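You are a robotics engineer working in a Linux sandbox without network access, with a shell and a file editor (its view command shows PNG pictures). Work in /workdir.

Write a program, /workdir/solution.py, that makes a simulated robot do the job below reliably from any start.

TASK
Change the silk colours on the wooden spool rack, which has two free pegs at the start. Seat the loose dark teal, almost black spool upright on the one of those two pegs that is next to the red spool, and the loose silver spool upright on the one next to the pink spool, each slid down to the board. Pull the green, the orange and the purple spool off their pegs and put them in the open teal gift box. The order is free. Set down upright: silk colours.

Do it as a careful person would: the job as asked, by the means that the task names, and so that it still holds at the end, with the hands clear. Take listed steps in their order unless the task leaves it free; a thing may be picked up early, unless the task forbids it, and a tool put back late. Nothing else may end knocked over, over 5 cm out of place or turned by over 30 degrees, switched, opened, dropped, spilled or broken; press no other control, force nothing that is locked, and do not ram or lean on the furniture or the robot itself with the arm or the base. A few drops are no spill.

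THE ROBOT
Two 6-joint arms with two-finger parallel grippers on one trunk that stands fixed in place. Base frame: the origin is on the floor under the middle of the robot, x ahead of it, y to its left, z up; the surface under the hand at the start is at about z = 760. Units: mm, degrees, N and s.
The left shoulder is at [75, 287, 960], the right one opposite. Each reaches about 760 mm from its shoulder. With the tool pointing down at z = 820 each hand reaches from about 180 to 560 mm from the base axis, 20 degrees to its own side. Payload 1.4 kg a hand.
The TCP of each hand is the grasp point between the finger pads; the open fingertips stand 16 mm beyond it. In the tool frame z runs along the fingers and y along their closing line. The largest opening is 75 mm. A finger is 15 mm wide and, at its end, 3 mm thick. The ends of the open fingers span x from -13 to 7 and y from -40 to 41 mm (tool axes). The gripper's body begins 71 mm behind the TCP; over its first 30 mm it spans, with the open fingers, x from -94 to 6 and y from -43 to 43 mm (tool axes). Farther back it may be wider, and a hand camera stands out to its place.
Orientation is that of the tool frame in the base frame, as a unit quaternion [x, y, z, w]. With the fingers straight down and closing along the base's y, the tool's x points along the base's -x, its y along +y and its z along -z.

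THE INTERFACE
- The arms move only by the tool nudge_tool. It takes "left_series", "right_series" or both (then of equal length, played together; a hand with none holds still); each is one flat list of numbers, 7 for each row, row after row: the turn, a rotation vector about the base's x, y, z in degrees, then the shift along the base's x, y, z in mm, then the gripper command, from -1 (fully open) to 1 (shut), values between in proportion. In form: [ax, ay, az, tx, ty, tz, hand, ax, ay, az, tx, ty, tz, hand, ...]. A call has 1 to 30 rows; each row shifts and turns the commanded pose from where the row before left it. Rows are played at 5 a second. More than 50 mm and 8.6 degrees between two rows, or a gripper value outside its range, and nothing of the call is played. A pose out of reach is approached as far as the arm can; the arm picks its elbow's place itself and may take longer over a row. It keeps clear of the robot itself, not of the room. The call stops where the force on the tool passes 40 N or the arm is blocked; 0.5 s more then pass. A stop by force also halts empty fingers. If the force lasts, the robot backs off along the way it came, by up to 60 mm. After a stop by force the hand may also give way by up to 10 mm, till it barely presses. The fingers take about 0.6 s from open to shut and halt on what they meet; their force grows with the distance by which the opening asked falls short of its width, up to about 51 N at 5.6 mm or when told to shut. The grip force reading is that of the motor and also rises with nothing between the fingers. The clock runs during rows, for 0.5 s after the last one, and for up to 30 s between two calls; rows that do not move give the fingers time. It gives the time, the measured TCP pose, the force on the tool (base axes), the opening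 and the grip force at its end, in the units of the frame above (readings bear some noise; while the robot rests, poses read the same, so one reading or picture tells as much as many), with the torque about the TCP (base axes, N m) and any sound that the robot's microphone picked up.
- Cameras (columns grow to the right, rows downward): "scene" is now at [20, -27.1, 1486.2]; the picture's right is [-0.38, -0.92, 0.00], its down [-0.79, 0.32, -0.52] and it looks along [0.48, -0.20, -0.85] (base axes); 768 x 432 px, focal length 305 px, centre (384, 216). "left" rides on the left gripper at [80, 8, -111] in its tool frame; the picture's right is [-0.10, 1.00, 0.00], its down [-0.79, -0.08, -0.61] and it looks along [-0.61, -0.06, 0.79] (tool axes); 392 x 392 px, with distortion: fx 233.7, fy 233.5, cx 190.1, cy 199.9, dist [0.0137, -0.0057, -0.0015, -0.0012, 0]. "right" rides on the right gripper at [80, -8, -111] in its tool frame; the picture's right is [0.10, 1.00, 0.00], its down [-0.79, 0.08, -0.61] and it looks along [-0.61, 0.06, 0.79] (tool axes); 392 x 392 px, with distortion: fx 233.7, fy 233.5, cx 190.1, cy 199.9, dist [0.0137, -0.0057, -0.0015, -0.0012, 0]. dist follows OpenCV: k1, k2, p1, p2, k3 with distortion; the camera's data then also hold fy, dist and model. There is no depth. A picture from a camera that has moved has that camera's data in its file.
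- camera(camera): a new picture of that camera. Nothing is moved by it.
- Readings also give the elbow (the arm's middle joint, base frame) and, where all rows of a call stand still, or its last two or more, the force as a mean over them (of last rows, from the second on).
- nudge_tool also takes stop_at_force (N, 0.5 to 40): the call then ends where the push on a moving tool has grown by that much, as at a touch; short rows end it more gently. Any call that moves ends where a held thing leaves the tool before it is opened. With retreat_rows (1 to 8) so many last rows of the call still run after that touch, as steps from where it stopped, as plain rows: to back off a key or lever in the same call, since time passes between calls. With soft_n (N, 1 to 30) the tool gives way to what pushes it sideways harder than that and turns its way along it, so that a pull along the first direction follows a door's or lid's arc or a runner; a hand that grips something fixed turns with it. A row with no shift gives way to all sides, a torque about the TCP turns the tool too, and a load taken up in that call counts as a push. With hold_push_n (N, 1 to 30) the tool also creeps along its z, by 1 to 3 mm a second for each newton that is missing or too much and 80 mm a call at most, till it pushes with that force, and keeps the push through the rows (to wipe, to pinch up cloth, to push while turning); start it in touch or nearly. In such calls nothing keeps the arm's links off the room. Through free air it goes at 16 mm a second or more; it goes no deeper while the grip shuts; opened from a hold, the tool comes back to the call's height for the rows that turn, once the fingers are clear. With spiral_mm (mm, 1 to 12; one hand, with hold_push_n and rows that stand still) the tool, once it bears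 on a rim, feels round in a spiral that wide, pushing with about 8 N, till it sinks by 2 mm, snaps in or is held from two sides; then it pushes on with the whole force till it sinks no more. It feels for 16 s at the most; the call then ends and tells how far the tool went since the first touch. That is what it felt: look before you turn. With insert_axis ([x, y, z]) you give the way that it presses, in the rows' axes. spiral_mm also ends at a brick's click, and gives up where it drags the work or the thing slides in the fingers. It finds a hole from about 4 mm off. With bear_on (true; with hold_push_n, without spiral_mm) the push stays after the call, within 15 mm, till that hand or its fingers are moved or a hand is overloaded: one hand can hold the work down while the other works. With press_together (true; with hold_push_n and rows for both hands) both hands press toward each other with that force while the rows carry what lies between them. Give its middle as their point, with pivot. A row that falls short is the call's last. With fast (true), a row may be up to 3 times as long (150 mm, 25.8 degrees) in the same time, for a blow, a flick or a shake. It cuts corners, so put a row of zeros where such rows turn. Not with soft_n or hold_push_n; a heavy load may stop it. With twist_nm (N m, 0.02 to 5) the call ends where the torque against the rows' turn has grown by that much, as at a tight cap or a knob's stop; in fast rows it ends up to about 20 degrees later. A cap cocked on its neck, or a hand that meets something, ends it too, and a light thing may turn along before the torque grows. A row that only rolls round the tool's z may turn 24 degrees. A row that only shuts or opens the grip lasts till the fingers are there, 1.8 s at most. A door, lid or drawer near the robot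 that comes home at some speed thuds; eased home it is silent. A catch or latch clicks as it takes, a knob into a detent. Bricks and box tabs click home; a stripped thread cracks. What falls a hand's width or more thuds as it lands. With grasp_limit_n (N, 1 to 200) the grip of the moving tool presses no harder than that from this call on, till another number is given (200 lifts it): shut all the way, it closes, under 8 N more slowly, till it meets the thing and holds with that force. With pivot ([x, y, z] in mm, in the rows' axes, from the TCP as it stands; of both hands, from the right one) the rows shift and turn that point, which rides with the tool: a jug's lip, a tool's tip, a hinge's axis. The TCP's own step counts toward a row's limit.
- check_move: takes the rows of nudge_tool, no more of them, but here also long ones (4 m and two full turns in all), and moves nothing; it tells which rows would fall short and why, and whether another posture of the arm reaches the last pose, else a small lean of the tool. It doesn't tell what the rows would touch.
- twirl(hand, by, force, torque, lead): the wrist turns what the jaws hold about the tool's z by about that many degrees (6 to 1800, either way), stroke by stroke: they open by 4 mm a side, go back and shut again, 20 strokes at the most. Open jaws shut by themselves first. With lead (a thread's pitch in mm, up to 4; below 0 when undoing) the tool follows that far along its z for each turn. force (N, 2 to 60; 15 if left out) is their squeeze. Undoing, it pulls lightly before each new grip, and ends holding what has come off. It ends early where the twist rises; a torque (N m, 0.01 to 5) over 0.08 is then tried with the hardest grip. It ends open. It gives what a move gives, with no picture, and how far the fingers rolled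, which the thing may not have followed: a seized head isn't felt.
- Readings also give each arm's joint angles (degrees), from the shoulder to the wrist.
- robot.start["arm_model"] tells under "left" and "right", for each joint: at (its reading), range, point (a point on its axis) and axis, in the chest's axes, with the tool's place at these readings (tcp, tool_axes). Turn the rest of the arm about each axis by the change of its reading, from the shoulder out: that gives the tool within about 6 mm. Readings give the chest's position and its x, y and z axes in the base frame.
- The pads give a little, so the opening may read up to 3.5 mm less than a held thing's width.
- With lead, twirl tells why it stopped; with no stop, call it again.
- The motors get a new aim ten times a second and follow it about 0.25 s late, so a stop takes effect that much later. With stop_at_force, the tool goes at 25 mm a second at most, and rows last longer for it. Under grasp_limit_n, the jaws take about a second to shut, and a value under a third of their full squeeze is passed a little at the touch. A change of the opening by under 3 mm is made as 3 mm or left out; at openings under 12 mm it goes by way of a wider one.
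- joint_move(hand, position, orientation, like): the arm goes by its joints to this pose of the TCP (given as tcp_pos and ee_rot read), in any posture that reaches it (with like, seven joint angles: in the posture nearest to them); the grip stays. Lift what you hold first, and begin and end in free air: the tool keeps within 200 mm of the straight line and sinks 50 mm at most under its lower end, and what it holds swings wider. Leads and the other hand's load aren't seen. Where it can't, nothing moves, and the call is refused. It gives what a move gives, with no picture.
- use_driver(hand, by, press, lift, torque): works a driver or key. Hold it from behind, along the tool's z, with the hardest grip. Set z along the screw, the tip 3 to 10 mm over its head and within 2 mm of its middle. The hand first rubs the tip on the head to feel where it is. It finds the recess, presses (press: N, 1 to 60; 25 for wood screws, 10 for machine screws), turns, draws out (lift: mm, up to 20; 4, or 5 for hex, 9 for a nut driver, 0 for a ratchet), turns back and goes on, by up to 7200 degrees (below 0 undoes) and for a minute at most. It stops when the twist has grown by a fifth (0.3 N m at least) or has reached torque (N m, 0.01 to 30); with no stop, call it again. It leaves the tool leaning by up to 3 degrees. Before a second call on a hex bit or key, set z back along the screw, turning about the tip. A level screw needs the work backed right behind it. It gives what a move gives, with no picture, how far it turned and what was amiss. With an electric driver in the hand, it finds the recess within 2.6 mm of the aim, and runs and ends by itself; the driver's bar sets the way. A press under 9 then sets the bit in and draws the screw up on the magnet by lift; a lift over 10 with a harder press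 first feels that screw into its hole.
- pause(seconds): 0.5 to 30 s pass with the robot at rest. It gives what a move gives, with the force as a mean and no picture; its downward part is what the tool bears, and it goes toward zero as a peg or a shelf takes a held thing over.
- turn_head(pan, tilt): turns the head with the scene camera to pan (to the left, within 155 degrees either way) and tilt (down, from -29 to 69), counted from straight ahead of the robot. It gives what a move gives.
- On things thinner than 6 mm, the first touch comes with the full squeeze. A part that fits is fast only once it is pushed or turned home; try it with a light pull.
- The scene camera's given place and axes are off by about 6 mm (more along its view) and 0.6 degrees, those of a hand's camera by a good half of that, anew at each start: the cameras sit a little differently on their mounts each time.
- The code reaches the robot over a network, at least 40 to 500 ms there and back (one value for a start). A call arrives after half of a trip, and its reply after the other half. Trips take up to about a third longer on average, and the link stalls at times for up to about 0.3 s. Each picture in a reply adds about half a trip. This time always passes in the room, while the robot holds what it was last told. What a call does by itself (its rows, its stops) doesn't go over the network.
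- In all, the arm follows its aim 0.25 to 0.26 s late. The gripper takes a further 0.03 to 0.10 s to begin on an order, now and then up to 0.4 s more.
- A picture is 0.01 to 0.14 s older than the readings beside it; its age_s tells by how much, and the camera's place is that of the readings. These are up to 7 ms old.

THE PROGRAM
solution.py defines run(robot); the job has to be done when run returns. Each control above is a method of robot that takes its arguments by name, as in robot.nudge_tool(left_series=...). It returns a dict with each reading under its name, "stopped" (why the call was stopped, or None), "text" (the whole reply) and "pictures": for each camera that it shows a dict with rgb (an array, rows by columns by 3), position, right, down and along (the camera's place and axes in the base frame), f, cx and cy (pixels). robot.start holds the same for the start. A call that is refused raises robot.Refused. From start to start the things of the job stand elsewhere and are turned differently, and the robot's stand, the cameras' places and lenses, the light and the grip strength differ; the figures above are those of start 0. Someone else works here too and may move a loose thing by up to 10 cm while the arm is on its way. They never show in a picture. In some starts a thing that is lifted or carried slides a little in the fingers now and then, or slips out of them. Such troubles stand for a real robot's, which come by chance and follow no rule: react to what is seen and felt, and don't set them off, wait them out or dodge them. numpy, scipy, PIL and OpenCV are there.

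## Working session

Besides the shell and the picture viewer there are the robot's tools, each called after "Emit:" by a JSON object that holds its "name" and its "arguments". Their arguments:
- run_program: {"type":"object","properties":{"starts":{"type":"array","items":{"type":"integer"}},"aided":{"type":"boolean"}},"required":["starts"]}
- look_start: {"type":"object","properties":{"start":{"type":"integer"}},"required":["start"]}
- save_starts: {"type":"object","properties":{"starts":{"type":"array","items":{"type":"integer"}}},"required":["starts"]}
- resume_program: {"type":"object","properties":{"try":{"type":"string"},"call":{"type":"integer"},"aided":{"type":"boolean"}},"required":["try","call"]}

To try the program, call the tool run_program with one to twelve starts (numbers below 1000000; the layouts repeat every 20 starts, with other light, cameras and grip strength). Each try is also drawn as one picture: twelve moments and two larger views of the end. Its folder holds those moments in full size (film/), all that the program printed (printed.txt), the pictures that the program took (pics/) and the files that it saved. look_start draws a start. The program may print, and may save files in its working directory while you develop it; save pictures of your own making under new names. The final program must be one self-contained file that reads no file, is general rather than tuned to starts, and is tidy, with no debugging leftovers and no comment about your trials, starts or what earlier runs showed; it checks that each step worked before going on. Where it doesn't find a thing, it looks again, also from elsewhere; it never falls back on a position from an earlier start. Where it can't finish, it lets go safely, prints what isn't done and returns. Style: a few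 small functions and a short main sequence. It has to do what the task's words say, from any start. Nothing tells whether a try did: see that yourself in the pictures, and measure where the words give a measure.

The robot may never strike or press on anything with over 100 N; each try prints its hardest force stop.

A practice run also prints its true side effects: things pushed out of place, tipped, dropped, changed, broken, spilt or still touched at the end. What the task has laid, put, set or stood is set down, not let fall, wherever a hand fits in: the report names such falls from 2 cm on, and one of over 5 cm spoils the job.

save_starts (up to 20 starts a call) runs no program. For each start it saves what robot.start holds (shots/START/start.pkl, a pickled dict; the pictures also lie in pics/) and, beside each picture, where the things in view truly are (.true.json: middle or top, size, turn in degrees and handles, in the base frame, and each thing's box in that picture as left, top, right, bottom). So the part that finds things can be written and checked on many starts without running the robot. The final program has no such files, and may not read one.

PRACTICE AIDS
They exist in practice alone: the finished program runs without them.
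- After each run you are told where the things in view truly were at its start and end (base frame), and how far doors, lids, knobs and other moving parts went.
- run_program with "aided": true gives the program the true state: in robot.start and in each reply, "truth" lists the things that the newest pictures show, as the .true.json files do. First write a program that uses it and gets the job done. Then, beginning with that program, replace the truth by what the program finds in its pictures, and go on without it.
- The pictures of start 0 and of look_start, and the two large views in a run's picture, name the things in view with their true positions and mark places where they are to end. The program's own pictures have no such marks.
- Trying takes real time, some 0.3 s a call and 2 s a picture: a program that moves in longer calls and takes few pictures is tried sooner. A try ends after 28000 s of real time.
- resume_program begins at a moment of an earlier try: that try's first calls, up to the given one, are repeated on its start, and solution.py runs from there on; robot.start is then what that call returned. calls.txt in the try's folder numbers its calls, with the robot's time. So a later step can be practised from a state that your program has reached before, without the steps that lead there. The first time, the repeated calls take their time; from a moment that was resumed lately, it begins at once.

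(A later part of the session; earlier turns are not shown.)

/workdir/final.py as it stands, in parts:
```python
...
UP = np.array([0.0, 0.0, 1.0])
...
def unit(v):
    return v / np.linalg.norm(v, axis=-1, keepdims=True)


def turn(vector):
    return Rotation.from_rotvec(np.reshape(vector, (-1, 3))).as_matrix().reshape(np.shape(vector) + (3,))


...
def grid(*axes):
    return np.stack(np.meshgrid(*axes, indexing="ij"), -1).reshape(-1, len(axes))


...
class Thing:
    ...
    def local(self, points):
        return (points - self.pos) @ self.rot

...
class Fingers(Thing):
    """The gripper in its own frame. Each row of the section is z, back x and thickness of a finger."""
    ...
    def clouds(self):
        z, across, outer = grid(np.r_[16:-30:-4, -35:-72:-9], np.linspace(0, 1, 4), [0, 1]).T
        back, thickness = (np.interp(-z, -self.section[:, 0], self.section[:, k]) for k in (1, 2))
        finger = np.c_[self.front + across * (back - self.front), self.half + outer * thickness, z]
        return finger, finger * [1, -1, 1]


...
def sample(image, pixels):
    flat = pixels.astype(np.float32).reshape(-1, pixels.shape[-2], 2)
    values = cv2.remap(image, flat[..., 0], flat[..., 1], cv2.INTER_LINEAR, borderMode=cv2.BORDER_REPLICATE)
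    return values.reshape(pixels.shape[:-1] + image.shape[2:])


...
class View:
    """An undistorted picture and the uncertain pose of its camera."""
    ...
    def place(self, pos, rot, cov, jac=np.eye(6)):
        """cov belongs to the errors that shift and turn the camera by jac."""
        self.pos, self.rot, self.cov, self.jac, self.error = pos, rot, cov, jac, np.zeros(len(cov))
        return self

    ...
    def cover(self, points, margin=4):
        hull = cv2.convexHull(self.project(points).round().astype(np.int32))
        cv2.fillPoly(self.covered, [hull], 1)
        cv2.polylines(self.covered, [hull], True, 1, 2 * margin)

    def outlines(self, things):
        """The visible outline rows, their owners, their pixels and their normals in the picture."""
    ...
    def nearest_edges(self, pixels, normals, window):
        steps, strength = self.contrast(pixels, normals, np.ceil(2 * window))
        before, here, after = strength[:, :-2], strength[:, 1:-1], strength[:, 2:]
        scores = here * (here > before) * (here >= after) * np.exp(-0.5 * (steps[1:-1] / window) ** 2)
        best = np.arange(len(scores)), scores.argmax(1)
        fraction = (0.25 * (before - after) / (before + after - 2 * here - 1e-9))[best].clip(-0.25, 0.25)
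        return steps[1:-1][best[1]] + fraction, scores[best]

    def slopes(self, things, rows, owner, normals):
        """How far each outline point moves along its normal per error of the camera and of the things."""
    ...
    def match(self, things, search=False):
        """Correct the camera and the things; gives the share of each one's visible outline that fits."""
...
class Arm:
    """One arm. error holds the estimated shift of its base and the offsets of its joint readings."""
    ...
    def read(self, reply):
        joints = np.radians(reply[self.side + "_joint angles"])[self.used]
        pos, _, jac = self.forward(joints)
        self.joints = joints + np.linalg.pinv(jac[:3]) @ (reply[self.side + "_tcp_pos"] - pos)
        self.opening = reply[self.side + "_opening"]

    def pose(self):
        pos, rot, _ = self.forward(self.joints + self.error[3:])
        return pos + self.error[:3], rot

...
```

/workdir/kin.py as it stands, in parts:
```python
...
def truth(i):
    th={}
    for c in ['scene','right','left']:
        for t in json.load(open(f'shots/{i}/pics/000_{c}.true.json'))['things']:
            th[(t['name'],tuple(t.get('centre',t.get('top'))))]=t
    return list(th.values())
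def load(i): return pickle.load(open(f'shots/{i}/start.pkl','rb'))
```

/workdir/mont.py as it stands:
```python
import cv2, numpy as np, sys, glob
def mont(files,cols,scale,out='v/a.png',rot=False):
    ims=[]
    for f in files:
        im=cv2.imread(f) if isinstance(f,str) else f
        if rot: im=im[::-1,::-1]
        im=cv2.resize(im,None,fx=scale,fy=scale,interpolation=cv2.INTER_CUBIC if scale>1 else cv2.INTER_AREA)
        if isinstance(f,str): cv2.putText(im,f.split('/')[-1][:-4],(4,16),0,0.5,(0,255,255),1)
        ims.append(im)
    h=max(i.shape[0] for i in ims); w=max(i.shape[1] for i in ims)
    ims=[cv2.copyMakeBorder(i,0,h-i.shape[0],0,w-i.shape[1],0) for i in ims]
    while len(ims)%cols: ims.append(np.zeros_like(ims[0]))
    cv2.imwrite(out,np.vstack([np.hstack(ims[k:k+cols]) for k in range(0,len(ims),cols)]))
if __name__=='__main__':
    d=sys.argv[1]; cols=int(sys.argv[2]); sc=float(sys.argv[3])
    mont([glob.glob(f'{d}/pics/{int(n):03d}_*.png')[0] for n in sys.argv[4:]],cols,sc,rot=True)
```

Emit:
{"name": "run_program", "arguments": {"starts": [1,3,7,12,13,16], "aided": true}}

```text
start 1: the program ran to its end; ended at 210 s after 132 calls; force stops 0; side effects: spare silver is still touched; picture: runs/008_start1/film.png
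truly, at the start (base frame, mm): spare silk spool middle [482.0, 89.0, 788.0], turned -95.0 degrees; second front peg top [494.0, -13.0, 774.0], turned -135.0 degrees; spare silk spool middle [349.0, -62.0, 788.0], turned 18.0 degrees; fourth front peg top [426.0, -81.0, 774.0], turned -135.0 degrees; silk thread spool middle [505.0, -91.0, 802.0], turned -119.0 degrees; gift box middle [520.0, 171.0, 796.0], turned -46.0 degrees; silk thread spool middle [573.0, -24.0, 802.0], turned 147.0 degrees; silk thread spool middle [535.0, -58.0, 802.0], turned -166.0 degrees; silk thread spool middle [358.0, -147.0, 802.0], turned 100.0 degrees; silk thread spool middle [392.0, -118.0, 802.0], turned 53.0 degrees; silk thread spool middle [402.0, -193.0, 802.0], turned 22.0 degrees; silk thread spool middle [435.0, -161.0, 802.0], turned -25.0 degrees; silk thread spool middle [462.0, -48.0, 802.0], turned -41.0 degrees; silk thread spool middle [470.0, -124.0, 802.0], turned -72.0 degrees; spool rack middle [465.0, -86.0, 791.0], turned -135.0 degrees; silk thread spool middle [529.0, 19.0, 802.0], turned -135.0 degrees
truly, at the end (base frame, mm): spare silk spool middle [494.0, -14.0, 802.0], turned -103.0 degrees; second front peg top [494.0, -13.0, 774.0], turned -135.0 degrees; spare silk spool middle [194.0, -430.0, 974.0], turned -76.0 degrees; fourth front peg top [426.0, -81.0, 774.0], turned -135.0 degrees; silk thread spool middle [505.0, -91.0, 802.0], turned -119.0 degrees; gift box middle [520.0, 171.0, 796.0], turned -46.0 degrees; silk thread spool middle [573.0, -24.0, 802.0], turned 147.0 degrees; silk thread spool middle [535.0, -58.0, 802.0], turned -166.0 degrees; oval stone middle [221.0, -494.0, 765.0], turned -128.0 degrees; oval stone middle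 [247.0, -512.0, 765.0], turned -125.0 degrees; stone tray middle [255.0, -502.0, 767.0], turned -135.0 degrees; steel dish middle [357.0, -583.0, 776.0], turned -135.0 degrees; cotton swab middle [258.0, -647.0, 762.0], turned -55.0 degrees; cotton swab middle [244.0, -661.0, 762.0], turned -41.0 degrees; lid middle [456.0, -647.0, 844.0], turned -135.0 degrees; silk thread spool middle [402.0, -193.0, 802.0], turned 22.0 degrees
truly, parts that move: glue gun trigger turns from 0 (shut) to 22 (open) degrees: -0 at the start, -0 to -0 on the way, -0 at the end
Starting afresh, since the peg is not where it was
Starting afresh, since the peg is not where it was
Starting afresh, since the peg is not where it was
Not done: ['silver', 'green', 'orange', 'purple']

start 3: the program ran to its end; ended at 338 s after 209 calls; force stops 0; side effects: spare silver is still touched; picture: runs/008_start3/film.png
truly, at the start (base frame, mm): spare silk spool middle [570.0, 117.0, 788.0], turned 120.0 degrees; second front peg top [564.0, -13.0, 774.0], turned -135.0 degrees; spare silk spool middle [453.0, -35.0, 788.0], turned -134.0 degrees; fourth front peg top [497.0, -81.0, 774.0], turned -135.0 degrees; silk thread spool middle [575.0, -91.0, 802.0], turned -119.0 degrees; gift box middle [707.0, 84.0, 796.0], turned -125.0 degrees; silk thread spool middle [644.0, -24.0, 802.0], turned 147.0 degrees; silk thread spool middle [606.0, -58.0, 802.0], turned -166.0 degrees; silk thread spool middle [428.0, -147.0, 802.0], turned 100.0 degrees; silk thread spool middle [462.0, -118.0, 802.0], turned 53.0 degrees; silk thread spool middle [473.0, -193.0, 802.0], turned 22.0 degrees; silk thread spool middle [505.0, -161.0, 802.0], turned -25.0 degrees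; silk thread spool middle [533.0, -48.0, 802.0], turned -41.0 degrees; silk thread spool middle [541.0, -124.0, 802.0], turned -72.0 degrees; spool rack middle [535.0, -86.0, 791.0], turned -135.0 degrees; silk thread spool middle [600.0, 19.0, 802.0], turned -135.0 degrees
truly, at the end (base frame, mm): spare silk spool middle [540.0, -15.0, 802.0], turned 93.0 degrees; second front peg top [537.0, -12.0, 774.0], turned -131.0 degrees; spare silk spool middle [188.0, -415.0, 987.0], turned 135.0 degrees; fourth front peg top [475.0, -85.0, 774.0], turned -131.0 degrees; silk thread spool middle [554.0, -90.0, 802.0], turned -115.0 degrees; gift box middle [707.0, 84.0, 796.0], turned -125.0 degrees; silk thread spool middle [618.0, -18.0, 802.0], turned 150.0 degrees; silk thread spool middle [583.0, -54.0, 802.0], turned -162.0 degrees; stone tray middle [325.0, -502.0, 767.0], turned -135.0 degrees; round stone middle [342.0, -474.0, 765.0], turned -59.0 degrees; round stone middle [348.0, -461.0, 765.0], turned -10.0 degrees; steel dish middle [428.0, -583.0, 776.0], turned -135.0 degrees; glue gun trigger middle [186.0, -734.0, 776.0], turned to -0.0 degrees (shut 0.0, open 22.0); glue gun switch middle [148.0, -743.0, 791.0], slid to 0.0 (shut 0.0, open 8.0); silicone mat middle [177.0, -728.0, 762.0], turned -135.0 degrees; silk thread spool middle [412.0, -156.0, 802.0], turned 104.0 degrees
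truly, parts that move: glue gun trigger turns from 0 (shut) to 22 (open) degrees: -0 at the start, -0 to -0 on the way, -0 at the end; glue stick slides from 0 (shut) to 55 (open) mm: 0 at the start, 0 to 0 on the way, 0 at the end; glue gun switch slides from 0 (shut) to 8 (open) mm: 0 at the start, 0 to 0 on the way, 0 at the end
Starting afresh, since the hand's way down is blocked
Starting afresh, since the hand's way down is blocked
Starting afresh, since the hand's way down is blocked
Not done: ['silver', 'green', 'orange', 'purple']

start 7: the program ran to its end; ended at 402 s after 233 calls; force stops 0; side effects: spool green is still touched; picture: runs/008_start7/film.png
truly, at the start (base frame, mm): spare silk spool middle [497.0, 57.0, 788.0], turned -129.0 degrees; second front peg top [564.0, -84.0, 774.0], turned -135.0 degrees; spare silk spool middle [438.0, -110.0, 788.0], turned -18.0 degrees; fourth front peg top [497.0, -152.0, 774.0], turned -135.0 degrees; silk thread spool middle [575.0, -162.0, 802.0], turned -119.0 degrees; gift box middle [681.0, 93.0, 796.0], turned 162.0 degrees; silk thread spool middle [644.0, -94.0, 802.0], turned 147.0 degrees; silk thread spool middle [606.0, -129.0, 802.0], turned -166.0 degrees; silk thread spool middle [428.0, -218.0, 802.0], turned 100.0 degrees; silk thread spool middle [462.0, -189.0, 802.0], turned 53.0 degrees; silk thread spool middle [473.0, -264.0, 802.0], turned 22.0 degrees; silk thread spool middle [505.0, -231.0, 802.0], turned -25.0 degrees; silk thread spool middle [533.0, -118.0, 802.0], turned -41.0 degrees; silk thread spool middle [541.0, -194.0, 802.0], turned -72.0 degrees; spool rack middle [535.0, -157.0, 791.0], turned -135.0 degrees; silk thread spool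 middle [600.0, -52.0, 802.0], turned -135.0 degrees
truly, at the end (base frame, mm): spare silk spool middle [567.0, -82.0, 802.0], turned -146.0 degrees; second front peg top [564.0, -84.0, 774.0], turned -135.0 degrees; spare silk spool middle [501.0, -150.0, 802.0], turned -26.0 degrees; fourth front peg top [497.0, -152.0, 774.0], turned -135.0 degrees; silk thread spool middle [575.0, -162.0, 802.0], turned -119.0 degrees; gift box middle [681.0, 93.0, 796.0], turned 162.0 degrees; silk thread spool middle [189.0, -415.0, 988.0], turned 130.0 degrees; silk thread spool middle [606.0, -129.0, 802.0], turned -166.0 degrees; stone tray middle [325.0, -573.0, 767.0], turned -135.0 degrees; silk thread spool middle [428.0, -218.0, 802.0], turned 100.0 degrees; silk thread spool middle [473.0, -264.0, 802.0], turned 22.0 degrees; steel dish middle [428.0, -654.0, 776.0], turned -135.0 degrees; glue cap middle [508.0, -297.0, 779.0], turned 49.0 degrees; cotton swab middle [315.0, -732.0, 762.0], turned -41.0 degrees; silk thread spool middle [462.0, -189.0, 802.0], turned 53.0 degrees; silk thread spool middle [505.0, -231.0, 802.0], turned -25.0 degrees
truly, parts that move: kitchen scale tare button slides from 0 (shut) to 2 (open) mm: -0 at the start, -0 to -0 on the way, -0 at the end
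Starting afresh, since the peg is not where it was
Starting afresh, since a place is out of the left arm's reach
Starting afresh, since the board is not where it was
Not done: ['green', 'orange', 'purple']

start 12: the program ran to its end; ended at 214 s after 154 calls; force stops 0; side effects: none; picture: runs/008_start12/film.png
truly, at the start (base frame, mm): spare silk spool middle [532.0, 64.0, 788.0], turned 7.0 degrees; second front peg top [600.0, -49.0, 774.0], turned -135.0 degrees; spare silk spool middle [419.0, -112.0, 788.0], turned 149.0 degrees; fourth front peg top [532.0, -117.0, 774.0], turned -135.0 degrees; silk thread spool middle [611.0, -127.0, 802.0], turned -119.0 degrees; gift box middle [742.0, 27.0, 796.0], turned -40.0 degrees; silk thread spool middle [679.0, -59.0, 802.0], turned 147.0 degrees; silk thread spool middle [641.0, -93.0, 802.0], turned -166.0 degrees; silk thread spool middle [464.0, -183.0, 802.0], turned 100.0 degrees; silk thread spool middle [498.0, -153.0, 802.0], turned 53.0 degrees; silk thread spool middle [508.0, -228.0, 802.0], turned 22.0 degrees; silk thread spool middle [541.0, -196.0, 802.0], turned -25.0 degrees; silk thread spool middle [568.0, -83.0, 802.0], turned -41.0 degrees; silk thread spool middle [576.0, -159.0, 802.0], turned -72.0 degrees; spool rack middle [571.0, -122.0, 791.0], turned -135.0 degrees; silk thread spool middle [635.0, -16.0, 802.0], turned -135.0 degrees
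truly, at the end (base frame, mm): spare silk spool middle [600.0, -49.0, 802.0], turned -7.0 degrees; second front peg top [600.0, -49.0, 774.0], turned -135.0 degrees; spare silk spool middle [535.0, -114.0, 802.0], turned 144.0 degrees; fourth front peg top [532.0, -117.0, 774.0], turned -135.0 degrees; silk thread spool middle [611.0, -127.0, 802.0], turned -119.0 degrees; gift box middle [742.0, 27.0, 796.0], turned -40.0 degrees; silk thread spool middle [679.0, -59.0, 802.0], turned 147.0 degrees; silk thread spool middle [642.0, -93.0, 802.0], turned -166.0 degrees; oval stone middle [327.0, -529.0, 765.0], turned -128.0 degrees; oval stone middle [348.0, -530.0, 765.0], turned -56.0 degrees; oval stone middle [353.0, -547.0, 765.0], turned -125.0 degrees; round stone middle [378.0, -509.0, 765.0], turned -59.0 degrees; round stone middle [371.0, -524.0, 765.0], turned 12.0 degrees; stone tray middle [361.0, -537.0, 767.0], turned -135.0 degrees; round stone middle [367.0, -548.0, 765.0], turned 25.0 degrees; steel dish middle [463.0, -619.0, 776.0], turned -135.0 degrees
truly, parts that move: glue gun trigger turns from 0 (shut) to 22 (open) degrees: -0 at the start, -0 to -0 on the way, -0 at the end
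Starting afresh, since the box cannot be held
Starting afresh, since there is no way to bring the green spool to its place
Starting afresh, since there is no way to bring the green spool to its place
Not done: ['green', 'orange', 'purple']

start 13: the program ran to its end; ended at 210 s after 137 calls; force stops 0; side effects: spare silver is still touched; picture: runs/008_start13/film.png
truly, at the start (base frame, mm): spare silk spool middle [470.0, 74.0, 788.0], turned -152.0 degrees; second front peg top [564.0, -14.0, 774.0], turned -135.0 degrees; spare silk spool middle [383.0, -71.0, 788.0], turned -66.0 degrees; fourth front peg top [497.0, -81.0, 774.0], turned -135.0 degrees; silk thread spool middle [575.0, -92.0, 802.0], turned -119.0 degrees; gift box middle [603.0, 169.0, 796.0], turned -124.0 degrees; silk thread spool middle [644.0, -24.0, 802.0], turned 147.0 degrees; silk thread spool middle [606.0, -58.0, 802.0], turned -166.0 degrees; silk thread spool middle [428.0, -147.0, 802.0], turned 100.0 degrees; silk thread spool middle [462.0, -118.0, 802.0], turned 53.0 degrees; silk thread spool middle [472.0, -193.0, 802.0], turned 22.0 degrees; silk thread spool middle [505.0, -161.0, 802.0], turned -25.0 degrees; silk thread spool middle [533.0, -48.0, 802.0], turned -41.0 degrees; silk thread spool middle [541.0, -124.0, 802.0], turned -72.0 degrees; spool rack middle [535.0, -86.0, 791.0], turned -135.0 degrees; silk thread spool middle [600.0, 19.0, 802.0], turned -135.0 degrees
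truly, at the end (base frame, mm): spare silk spool middle [569.0, -11.0, 802.0], turned -165.0 degrees; second front peg top [564.0, -14.0, 774.0], turned -135.0 degrees; spare silk spool middle [196.0, -426.0, 971.0], turned -147.0 degrees; fourth front peg top [497.0, -81.0, 774.0], turned -135.0 degrees; silk thread spool middle [575.0, -92.0, 802.0], turned -119.0 degrees; gift box middle [603.0, 169.0, 796.0], turned -124.0 degrees; silk thread spool middle [644.0, -24.0, 802.0], turned 147.0 degrees; silk thread spool middle [606.0, -58.0, 802.0], turned -166.0 degrees; stone tray middle [325.0, -502.0, 767.0], turned -135.0 degrees; round stone middle [347.0, -461.0, 765.0], turned -10.0 degrees; steel dish middle [428.0, -583.0, 776.0], turned -135.0 degrees; glue gun trigger middle [186.0, -734.0, 776.0], turned to -0.0 degrees (shut 0.0, open 22.0); glue gun switch middle [148.0, -743.0, 791.0], slid to 0.0 (shut 0.0, open 8.0); silicone mat middle [177.0, -728.0, 762.0], turned -135.0 degrees; hot glue gun middle [186.0, -717.0, 776.0], turned -135.0 degrees; lid middle [460.0, -707.0, 844.0], turned -135.0 degrees
truly, parts that move: glue gun trigger turns from 0 (shut) to 22 (open) degrees: -0 at the start, -0 to -0 on the way, -0 at the end; glue gun switch slides from 0 (shut) to 8 (open) mm: 0 at the start, 0 to 0 on the way, 0 at the end
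Starting afresh, since the hand camera shows something else than expected
Starting afresh, since the hand camera shows something else than expected
Starting afresh, since the peg is not where it was
Not done: ['silver', 'green', 'orange', 'purple']

start 16: the program ran to its end; ended at 370 s after 250 calls; force stops 0; side effects: none; picture: runs/008_start16/film.png
truly, at the start (base frame, mm): spare silk spool middle [515.0, 46.0, 788.0], turned 63.0 degrees; second front peg top [529.0, -49.0, 774.0], turned -135.0 degrees; spare silk spool middle [355.0, -58.0, 788.0], turned -60.0 degrees; fourth front peg top [461.0, -117.0, 774.0], turned -135.0 degrees; silk thread spool middle [540.0, -127.0, 802.0], turned -119.0 degrees; gift box middle [638.0, 141.0, 796.0], turned 9.0 degrees; silk thread spool middle [609.0, -59.0, 802.0], turned 147.0 degrees; silk thread spool middle [571.0, -93.0, 802.0], turned -166.0 degrees; silk thread spool middle [393.0, -183.0, 802.0], turned 100.0 degrees; silk thread spool middle [427.0, -153.0, 802.0], turned 53.0 degrees; silk thread spool middle [437.0, -228.0, 802.0], turned 22.0 degrees; silk thread spool middle [470.0, -196.0, 802.0], turned -25.0 degrees; silk thread spool middle [506.0, -159.0, 802.0], turned -72.0 degrees; silk thread spool middle [498.0, -83.0, 802.0], turned -41.0 degrees; glue cap middle [473.0, -262.0, 779.0], turned 49.0 degrees; spool rack middle [500.0, -122.0, 791.0], turned -135.0 degrees
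truly, at the end (base frame, mm): spare silk spool middle [534.0, -46.0, 802.0], turned 54.0 degrees; second front peg top [529.0, -49.0, 774.0], turned -135.0 degrees; spare silk spool middle [465.0, -113.0, 802.0], turned -74.0 degrees; fourth front peg top [462.0, -116.0, 774.0], turned -135.0 degrees; silk thread spool middle [540.0, -126.0, 802.0], turned -119.0 degrees; gift box middle [651.0, 138.0, 796.0], turned 9.0 degrees; silk thread spool middle [678.0, 122.0, 791.0], turned 166.0 degrees; silk thread spool middle [571.0, -93.0, 802.0], turned -166.0 degrees; oval stone middle [257.0, -529.0, 765.0], turned -128.0 degrees; oval stone middle [277.0, -530.0, 765.0], turned -56.0 degrees; round stone middle [312.0, -496.0, 765.0], turned -10.0 degrees; round stone middle [307.0, -509.0, 765.0], turned -59.0 degrees; round stone middle [300.0, -524.0, 765.0], turned 12.0 degrees; stone tray middle [290.0, -537.0, 767.0], turned -135.0 degrees; round stone middle [296.0, -548.0, 765.0], turned 25.0 degrees; oval stone middle [321.0, -533.0, 765.0], turned -12.0 degrees
truly, parts that move: kitchen scale tare button slides from 0 (shut) to 2 (open) mm: -0 at the start, -0 to -0 on the way, -0 at the end
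Starting afresh, since the peg is not where it was
Starting afresh, since the peg is not where it was
Starting afresh, since the spool is not where it was
Not done: ['orange', 'purple']
```

```bash
cd /workdir/runs; for s in 1 13; do echo == $s; grep -n -A9 "TAKE right silver" 008_start$s/out.txt | cut -c1-170 | tail -6;  grep -B3 TROUBLE 008_start$s/out.txt | cut -c1-170 | head -5; done; echo == 3; cut -c1-170 008_start3/out.txt | head -34
```

```text
== 1
24-[83]   look r [351.5 -53.  862.4] d [-0.9  0.5 -0.5] Boa9 Box8 Peg7 pur9 ora9 pin9 sil9 
25-[87]   look r [352.1 -53.4 837.9] d [-0.1  0.5 -0.4] Boa9 Box9 Peg7 pur9 ora8 pin9 sil9 
26-[90]   look r [352.3 -54.  813.6] d [ 0.4 -0.3 -0.1] Boa7 Box8 Peg8 pur9 pin9 sil9 
27-[91]   opening 0 -> 27.2 force 21.5 [352.2 -54.6 812.5]
28-[99]   room 10.0
29-[99] PUT Peg [430.8 -72.5 774. ] [0. 0. 0.] 32 t 149.9
[99]   room 10.0
[99] PUT Peg [430.8 -72.5 774. ] [0. 0. 0.] 32 t 149.9
[102]   look r [429.8 -70.6 918.1] d [-0.7  2.   1. ] HELD9 Boa9 Box8 Peg4 pur9 ora9 pin8 held [11.7 -0.  50.8] 12.7 op 26.9
[102] TROUBLE the peg is not where it was
--
== 13
40-[114]   look r [386.3 -63.3 863.4] d [-0.6 -0.2  1. ] Boa9 Box6 Peg9 pur9 pin9 sil9 
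41-[117]   look r [386.5 -63.8 838.4] d [ 0.1 -0.3  0.3] Boa8 Box8 pur9 pin9 sil9 
42-[120]   look r [385.9 -64.3 812.6] d [-0.5  0.  -0.2] Boa6 Box8 pur9 pin9 sil9 
43-[121]   opening 0 -> 26.7 force 22.9 [385.1 -64.5 811.1]
44-[129]   room 10.0
45-[129] PUT Peg [502.4 -73.6 774. ] [0. 0. 0.] 27 t 198.4
[6]   look r [ 453.8 -135.4  951.8] d [ 7.5 -9.6  1.4] Boa7 Box6 Peg5 pur4 ora4 gre5 pin4 red5 tea5 sil3 
[7]   opening 39.3 -> 39.1 force 0.0 [ 455.1 -135.   953.1]
[9]   look r [478.6  89.4 912.9] d [ 1.7 -1.  -3. ] Boa7 Box2 Peg4 red2 tea6 
[9] TROUBLE the hand camera shows something else than expected
--
== 3
[4] SURVEY board [546.6 -92.9 760. ] box [718.5  76.  760. ] {'purple': [585.0, -99.0], 'orange': [617.0, -65.0], 'green': [654.0, -31.0], 'teal': [580.0, 111.0], 'silver
[4] TAKE left teal 41 -20 [579.8 110.8 760. ] t 8.4
[7]   look l [476.  -27.7 956.6] d [12.5 -3.  -0.4] Boa6 Box8 Peg6 Peg9 pur9 ora9 gre9 pin7 red8 sil8 
[8]   opening 38.8 -> 39.1 force 0.1 [475.9 -27.7 956.7]
[10]   look l [575.  104.8 912.9] d [-0.8 -4.2  0.9] Boa7 Box9 Peg7 pur7 ora8 gre8 red8 tea7 
[15]   look l [578.3 111.6 911.7] d [ 0.1 -0.  -0.4] Boa7 Box9 Peg8 pur8 ora8 gre8 red8 tea7 
[22]   look l [578.2 111.3 860.9] d [0.5 0.6 0.4] Boa7 Box9 Peg9 pur8 ora8 gre7 red7 tea5 
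[31]   look l [579.8 110.3 836.9] d [ 0.2  0.5 -0.2] Boa7 Box9 Peg9 pur9 ora9 gre7 red8 tea5 
[35]   look l [579.9 109.5 812.6] d [ 0.7 -0.2 -0.5] Boa5 Box9 Peg9 pur9 ora7 red9 tea5 
[36]   opening 0 -> 25.1 force 22.6 [580.4 109.3 810.6]
[44]   room 8.9
[44] PUT Peg [575.8 -20.2 774. ] [0. 0. 0.] -44 t 74.0
[47]   look l [574.2 -16.7 914.2] d [ 0.9  2.5 -0.8] HELD9 Boa9 Box9 Peg9 Peg5 pur8 ora9 gre8 red8 held [36.3  0.2 37.5] 40.8 op 24.6
[49]   look l [578.3 -23.1 913.7] d [-0.1  0.1 -0.3] HELD9 Boa9 Box8 Peg8 Peg5 pur8 ora9 gre8 red8 held [36.6  0.3 37. ] 40.8 op 24.6
[55]   look l [577.2 -22.8 892.8] d [-0.1 -0.2 -1.1] HELD9 Boa9 Box9 Peg9 Peg6 pur8 ora9 gre8 red9 held [36.7  0.2 37.5] 41.7 op 24.6
[59]   look l [576.4 -23.5 881.5] d [-0.9 -1.3 -0.4] HELD9 Boa9 Box9 Peg9 Peg6 pur8 gre8 red9 held [36.8  0.1 37.4] 41.8 op 24.6
[66] TROUBLE the hand's way down is blocked
[67]   opening 75.0 -> 75.0 force 0.1 [ 197.5 -429.4 1000.8]
[73] SURVEY board [546.6 -92.9 760. ] box [720.4  74.4 760. ] {'purple': [586.0, -99.0], 'orange': [617.0, -65.0], 'green': [655.0, -31.0], 'silver': [463.0, -42.0]} 11 {
[73]   room 9.6
[73] PUT Peg [575.8 -20.2 774. ] [0. 0. 0.] -44 t 118.6
[76]   look l [578.4 -19.3 919.4] d [1.6 1.2 0.9] HELD9 Boa9 Box8 Peg8 Peg5 pur8 ora9 gre9 red8 held [36.8  0.3 39.2] 39.4 op 24.4
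[81]   look l [578.5 -24.  920. ] d [-0.3 -0.1 -0.9] HELD9 Boa9 Box9 Peg8 Peg5 pur8 ora9 gre8 red8 held [36.6  0.3 40. ] 39.9 op 24.4
[87]   look l [576.7 -24.  899. ] d [-0.7 -1.9  0.9] HELD9 Boa9 Box8 Peg9 Peg5 pur8 ora9 gre8 red8 held [36.6  0.3 40. ] 39.8 op 24.4
[94]   look l [577.  -22.4 881.5] d [-0.2 -0.6 -0.2] HELD9 Boa9 Box9 Peg9 Peg6 pur7 gre8 red9 held [36.6  0.2 40. ] 39.8 op 24.4
[100] TROUBLE the hand's way down is blocked
[101]   opening 75.0 -> 75.0 force 0.0 [ 197.8 -429.5 1000.7]
[107] SURVEY board [542.  -86.8 760. ] box [718.2  76.1 760. ] {'purple': [581.0, -90.0], 'orange': [611.0, -56.0], 'green': [647.0, -19.0], 'silver': [462.0, -42.0]} 11 
[110]   look l [476.4 -19.3 952.6] d [12.3 -2.9 -0.3] HELD9 Boa6 Box9 Peg6 Peg9 pur8 ora9 gre9 pin8 red8 sil2 held [39.2 -0.1 37.1] 43.9 op 24.4
[110]   room 9.4
[110] PUT Peg [567.2 -12.5 774. ] [0. 0. 0.] -44 t 186.7
[113]   look l [569.6 -17.6 912.5] d [-0.5 -2.3 -1.1] HELD9 Boa9 Box8 Peg9 Peg5 pur8 ora9 gre8 red8 held [39.6  0.  36.5] 44.6 op 24.4
[118]   look l [569.1 -14.3 915.2] d [-0.5 -0.6 -1. ] HELD9 Boa8 Box9 Peg9 Peg5 pur8 ora9 gre9 red8 held [39.6  0.1 36.5] 44.7 op 24.4
[124]   look l [569.5 -14.5 895.6] d [0.5 0.5 0.1] HELD9 Boa7 Box8 Peg9 Peg6 pur7 ora9 gre8 red8 held [39.7  0.1 36.4] 44.7 op 24.4
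```

```bash
cd /workdir; python3 - <<'E'
import cv2
from mont import mont
ims=[cv2.imread(f'runs/008_start{s}/look{n:03d}.jpg')[y:y+300,290:520] for s,n,y in((3,35,320),(3,47,320),(3,59,320),(1,102,330))]
mont(ims,4,1.7,out='v/b.png')
mont([f'runs/008_start13/look{n:03d}.jpg' for n in(6,9)],2,1,out='v/c.png')
mont([cv2.imread('v/b.png'),cv2.imread('v/c.png')],1,1)
im=cv2.imread('v/a.png'); cv2.imwrite('v/a.png',cv2.vconcat([im[:510],im[784:]]))
E
```

```text
(no output)
```

View /workdir/v/a.png

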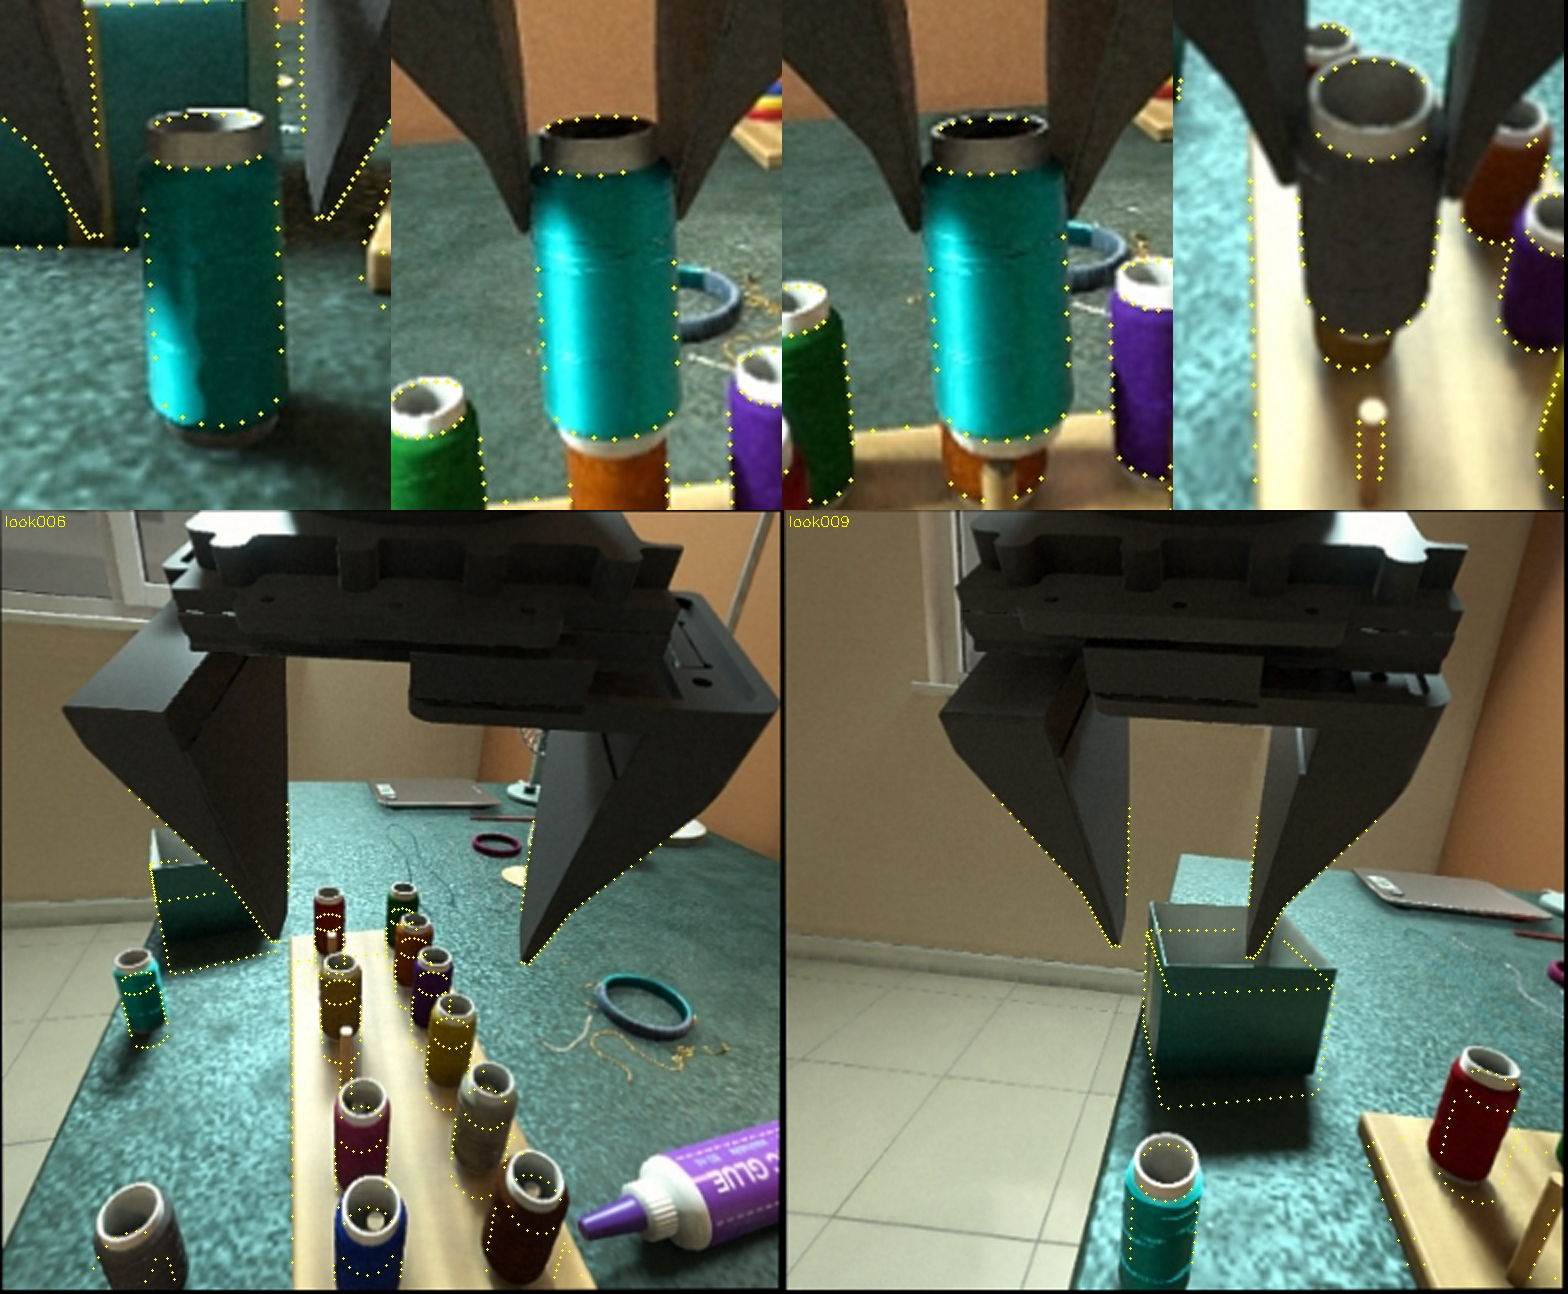

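```bash
cd /workdir; cat > dev.py <<'E'
import pickle,time,glob,copy,json,os
exec(open('final.py').read())
from mont import mont
import kin
np.set_printoptions(precision=2,suppress=True,linewidth=200)
def thing(p):
    if p is None: return None
    t=object.__new__(globals()[p[0]]); t.__dict__.update({k:(float(v) if v.ndim==0 else v.copy()) for k,v in p[2].items()}); t.name=p[1]; return t
class Rb:
    def __init__(s,st): s.start=st
    def camera(s,camera): return dict(pictures={camera:s.pic})
def load_run(d):
    d=glob.glob(f'runs/{d}')[0]; st,LOG,PLAY=pickle.load(open(d+'/log.pkl','rb'))
    for L in LOG: L['file']=f"{d}/pics/{L['n']:03d}_{L['before']['side']}.png"
    return st,LOG,PLAY
def picture(L): return dict(L['pic'],rgb=cv2.imread(L['file'])[...,::-1].copy())
def restore(st,L,key='before'):
    s=L[key]; rb=Rb(st); rb.pic=picture(L); a=Arm(rb,s['side'])
    for k in('joints','opening','error','cov','mount','oriented','held_name'): setattr(a,k,copy.deepcopy(s[k]))
    a.held=thing(s['held']); return a,[thing(p) for p in s['things']]
def hand_view(a,L):
    view=View(picture(L)).place(*a.mount)
    for cloud in (*Fingers(a.opening).clouds(), grid([-80, 8], [-70, 70], [-71, -95])): view.cover(cloud)
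    if a.held: view.cover(a.held.cloud(),6)
    pos,rot=a.pose(); return view.place(pos+rot@a.mount[0],rot@a.mount[1],np.diag([4,4,4,.02,.02,.02])**2)
def overlay(view,things,k=2):
    im=cv2.resize(view.rgb[...,::-1].astype(np.uint8),None,fx=k,fy=k,interpolation=cv2.INTER_CUBIC)
    for u in view.outlines(things)[2]: cv2.circle(im,tuple(((u+.5)*k-.5).round().astype(int).tolist()),1,(0,255,255),-1)
    return im[::-1,::-1].copy()
E
cat > t14.py <<'E'
exec(open('dev.py').read())
import sys
GAM=float(sys.argv[1])
K={}; rowsJ=[]
def kid(n): return K.setdefault(n,len(K))
data=[]
for s in(1,3,7,12,13,16):
    st,LOG,_=load_run(f'008_start{s}'); th=kin.truth(s); rk=[t for t in th if t['name']=='spool rack'][0]
    for L in LOG:
        if s==3 and L['n']>60: break
        a,W=restore(st,L,'after'); b=W[0]
        tr=L['truth']+[t for t in th if t['name']=='silk thread spool' and False]
        off=np.r_[b.pos[:2]-rk['centre'][:2],0]; Rz=b.rot@turn(np.radians(rk['yaw'])*UP).T
        if Rz[0,0]<0: Rz=Rz@turn(np.pi*UP)
        T=lambda p:b.pos+Rz@(np.array(p)-np.r_[rk['centre'][:2],760])
        for t in W:
            if isinstance(t,Spool):
                c=[x for x in L['truth'] if 'silk' in x['name'] and np.linalg.norm(T(x['centre'])-t.pos-28.5*UP)<9]
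                if c: t.pos[:2]=T(c[0]['centre'])[:2]; t.radius=c[0]['size'][0]/2; t.cov=np.diag([.4,.4,0,0,0,0,.15])**2
                else: t.cov=np.diag([1.5,1.5,0,0,0,0,.7])**2
            if isinstance(t,Box):
                c=[x for x in L['truth'] if x['name']=='gift box']
                if c: t.pos[:2]=T(c[0]['centre'])[:2]; t.cov=np.diag([.6,.6,0,0,0,.01,0])**2
        prior=[t.cov.copy() for t in W]
        v=hand_view(a,L); v.rgb=np.float32(255*(v.rgb/255)**GAM) if GAM!=1 else v.rgb
        try: f=v.match(W)
        except Trouble: continue
        if len(f)<4 or np.median(list(f.values()))<.7: continue
        rows,owner,px,nor=v.outlines(W); o,sg=v.nearest_edges(px,nor,2); S=v.slopes(W,rows,owner,nor)
        root=block_diag(np.diag([10,10,10,.05,.05,.05]),*[np.sqrt(np.diag(np.diag(c))) for c in prior]); pull=-S[:,:3]
        pol=np.tanh(3*np.log((sample(v.rgb,px+2*nor).mean(1)+10)/(sample(v.rgb,px-2*nor).mean(1)+10)))
        G=np.zeros((len(px),60))
        for i,(r,k) in enumerate(zip(rows,owner)):
            t=W[k]; p=t.local(r[0]); eye=t.local(v.pos); out=t.rot@unit(p*[1,1,0])
            if isinstance(t,Spool):
                if abs(r[1][2])>.9: G[i,kid('flank_r'+('_lo' if p[2]<28 else '_hi'))]=pull[i]@out
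                else:
                    n='top' if p[2]>56 else 'collar' if p[2]>50 else 'foot'; G[i,kid(n+'_z')]=pull[i,2]; G[i,kid(n+'_r')]=pull[i]@out
            elif isinstance(t,Peg): G[i,kid('peg_r')]=pull[i]@out
            else:
                n=type(t).__name__; ax=int(abs(p[0])/t.size[0]<abs(p[1])/t.size[1]); e=np.eye(3)[ax]*np.sign(p[ax]); near=eye@e>t.size[ax]/2
                if abs(r[1][2])>.9: G[i,kid(n+'_vert')]=pull[i]@(t.rot@np.sign(p*[1,1,0]))
                else:
                    n+=('_low' if p[2]<1 else '_near' if near else '_far'); G[i,kid(n+'_z')]=pull[i,2]; G[i,kid(n+'_r'+(str(ax) if n[2]=='a' else ''))]=pull[i]@(t.rot@e)
            G[i,kid(f'pol{s}{a.side[0]}')]=pol[i]
        data.append((S@root,G,o,np.minimum(sg/.08,1)**2))
print(len(data)); g=np.zeros(60); res=[d[2] for d in data]
for it in range(6):
    H=np.eye(60)/4; b=np.zeros(60); keep=[]
    for (S,G,o,w0),r in zip(data,res):
        w=w0/(1+(r/(1 if it<2 else .6))**2)/.5**2; A=np.linalg.inv(S.T@(S*w[:,None])+np.eye(S.shape[1])); P=A@(S.T*w); GW=G.T*w-(G.T*w)@S@P
        H+=GW@G; b+=GW@o; keep.append(P)
    g=np.linalg.solve(H,b); res=[o-G@g-S@(P@(o-G@g)) for (S,G,o,_),P in zip(data,keep)]
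sd=np.sqrt(np.diag(np.linalg.inv(H))); R=np.concatenate(res); GG=np.vstack([d[1] for d in data])
print('mad',np.median(np.abs(R))); print('; '.join(f'{n} {g[k]:.2f}({sd[k]:.2f}) m{np.median(np.abs(R[GG[:,k]!=0])):.2f}' for n,k in sorted(K.items())))
E
python3 t14.py 1 & python3 t14.py 1.6 > /tmp/o2; wait; cat /tmp/o2
```

```text
[ WARN:0@0.451] global loadsave.cpp:275 findDecoder imread_('runs/008_start1/pics/006_right.png'): can't open/read file: check file path/integrity
Traceback (most recent call last):
  File "/workdir/t14.py", line 11, in <module>
    a,W=restore(st,L,'after'); b=W[0]
        ~~~~~~~^^^^^^^^^^^^^^
  File "<string>", line 18, in restore
  File "<string>", line 16, in picture
TypeError: 'NoneType' object is not subscriptable
[ WARN:0@0.455] global loadsave.cpp:275 findDecoder imread_('runs/008_start1/pics/006_right.png'): can't open/read file: check file path/integrity
Traceback (most recent call last):
  File "/workdir/t14.py", line 11, in <module>
    a,W=restore(st,L,'after'); b=W[0]
        ~~~~~~~^^^^^^^^^^^^^^
  File "<string>", line 18, in restore
  File "<string>", line 16, in picture
TypeError: 'NoneType' object is not subscriptable
```

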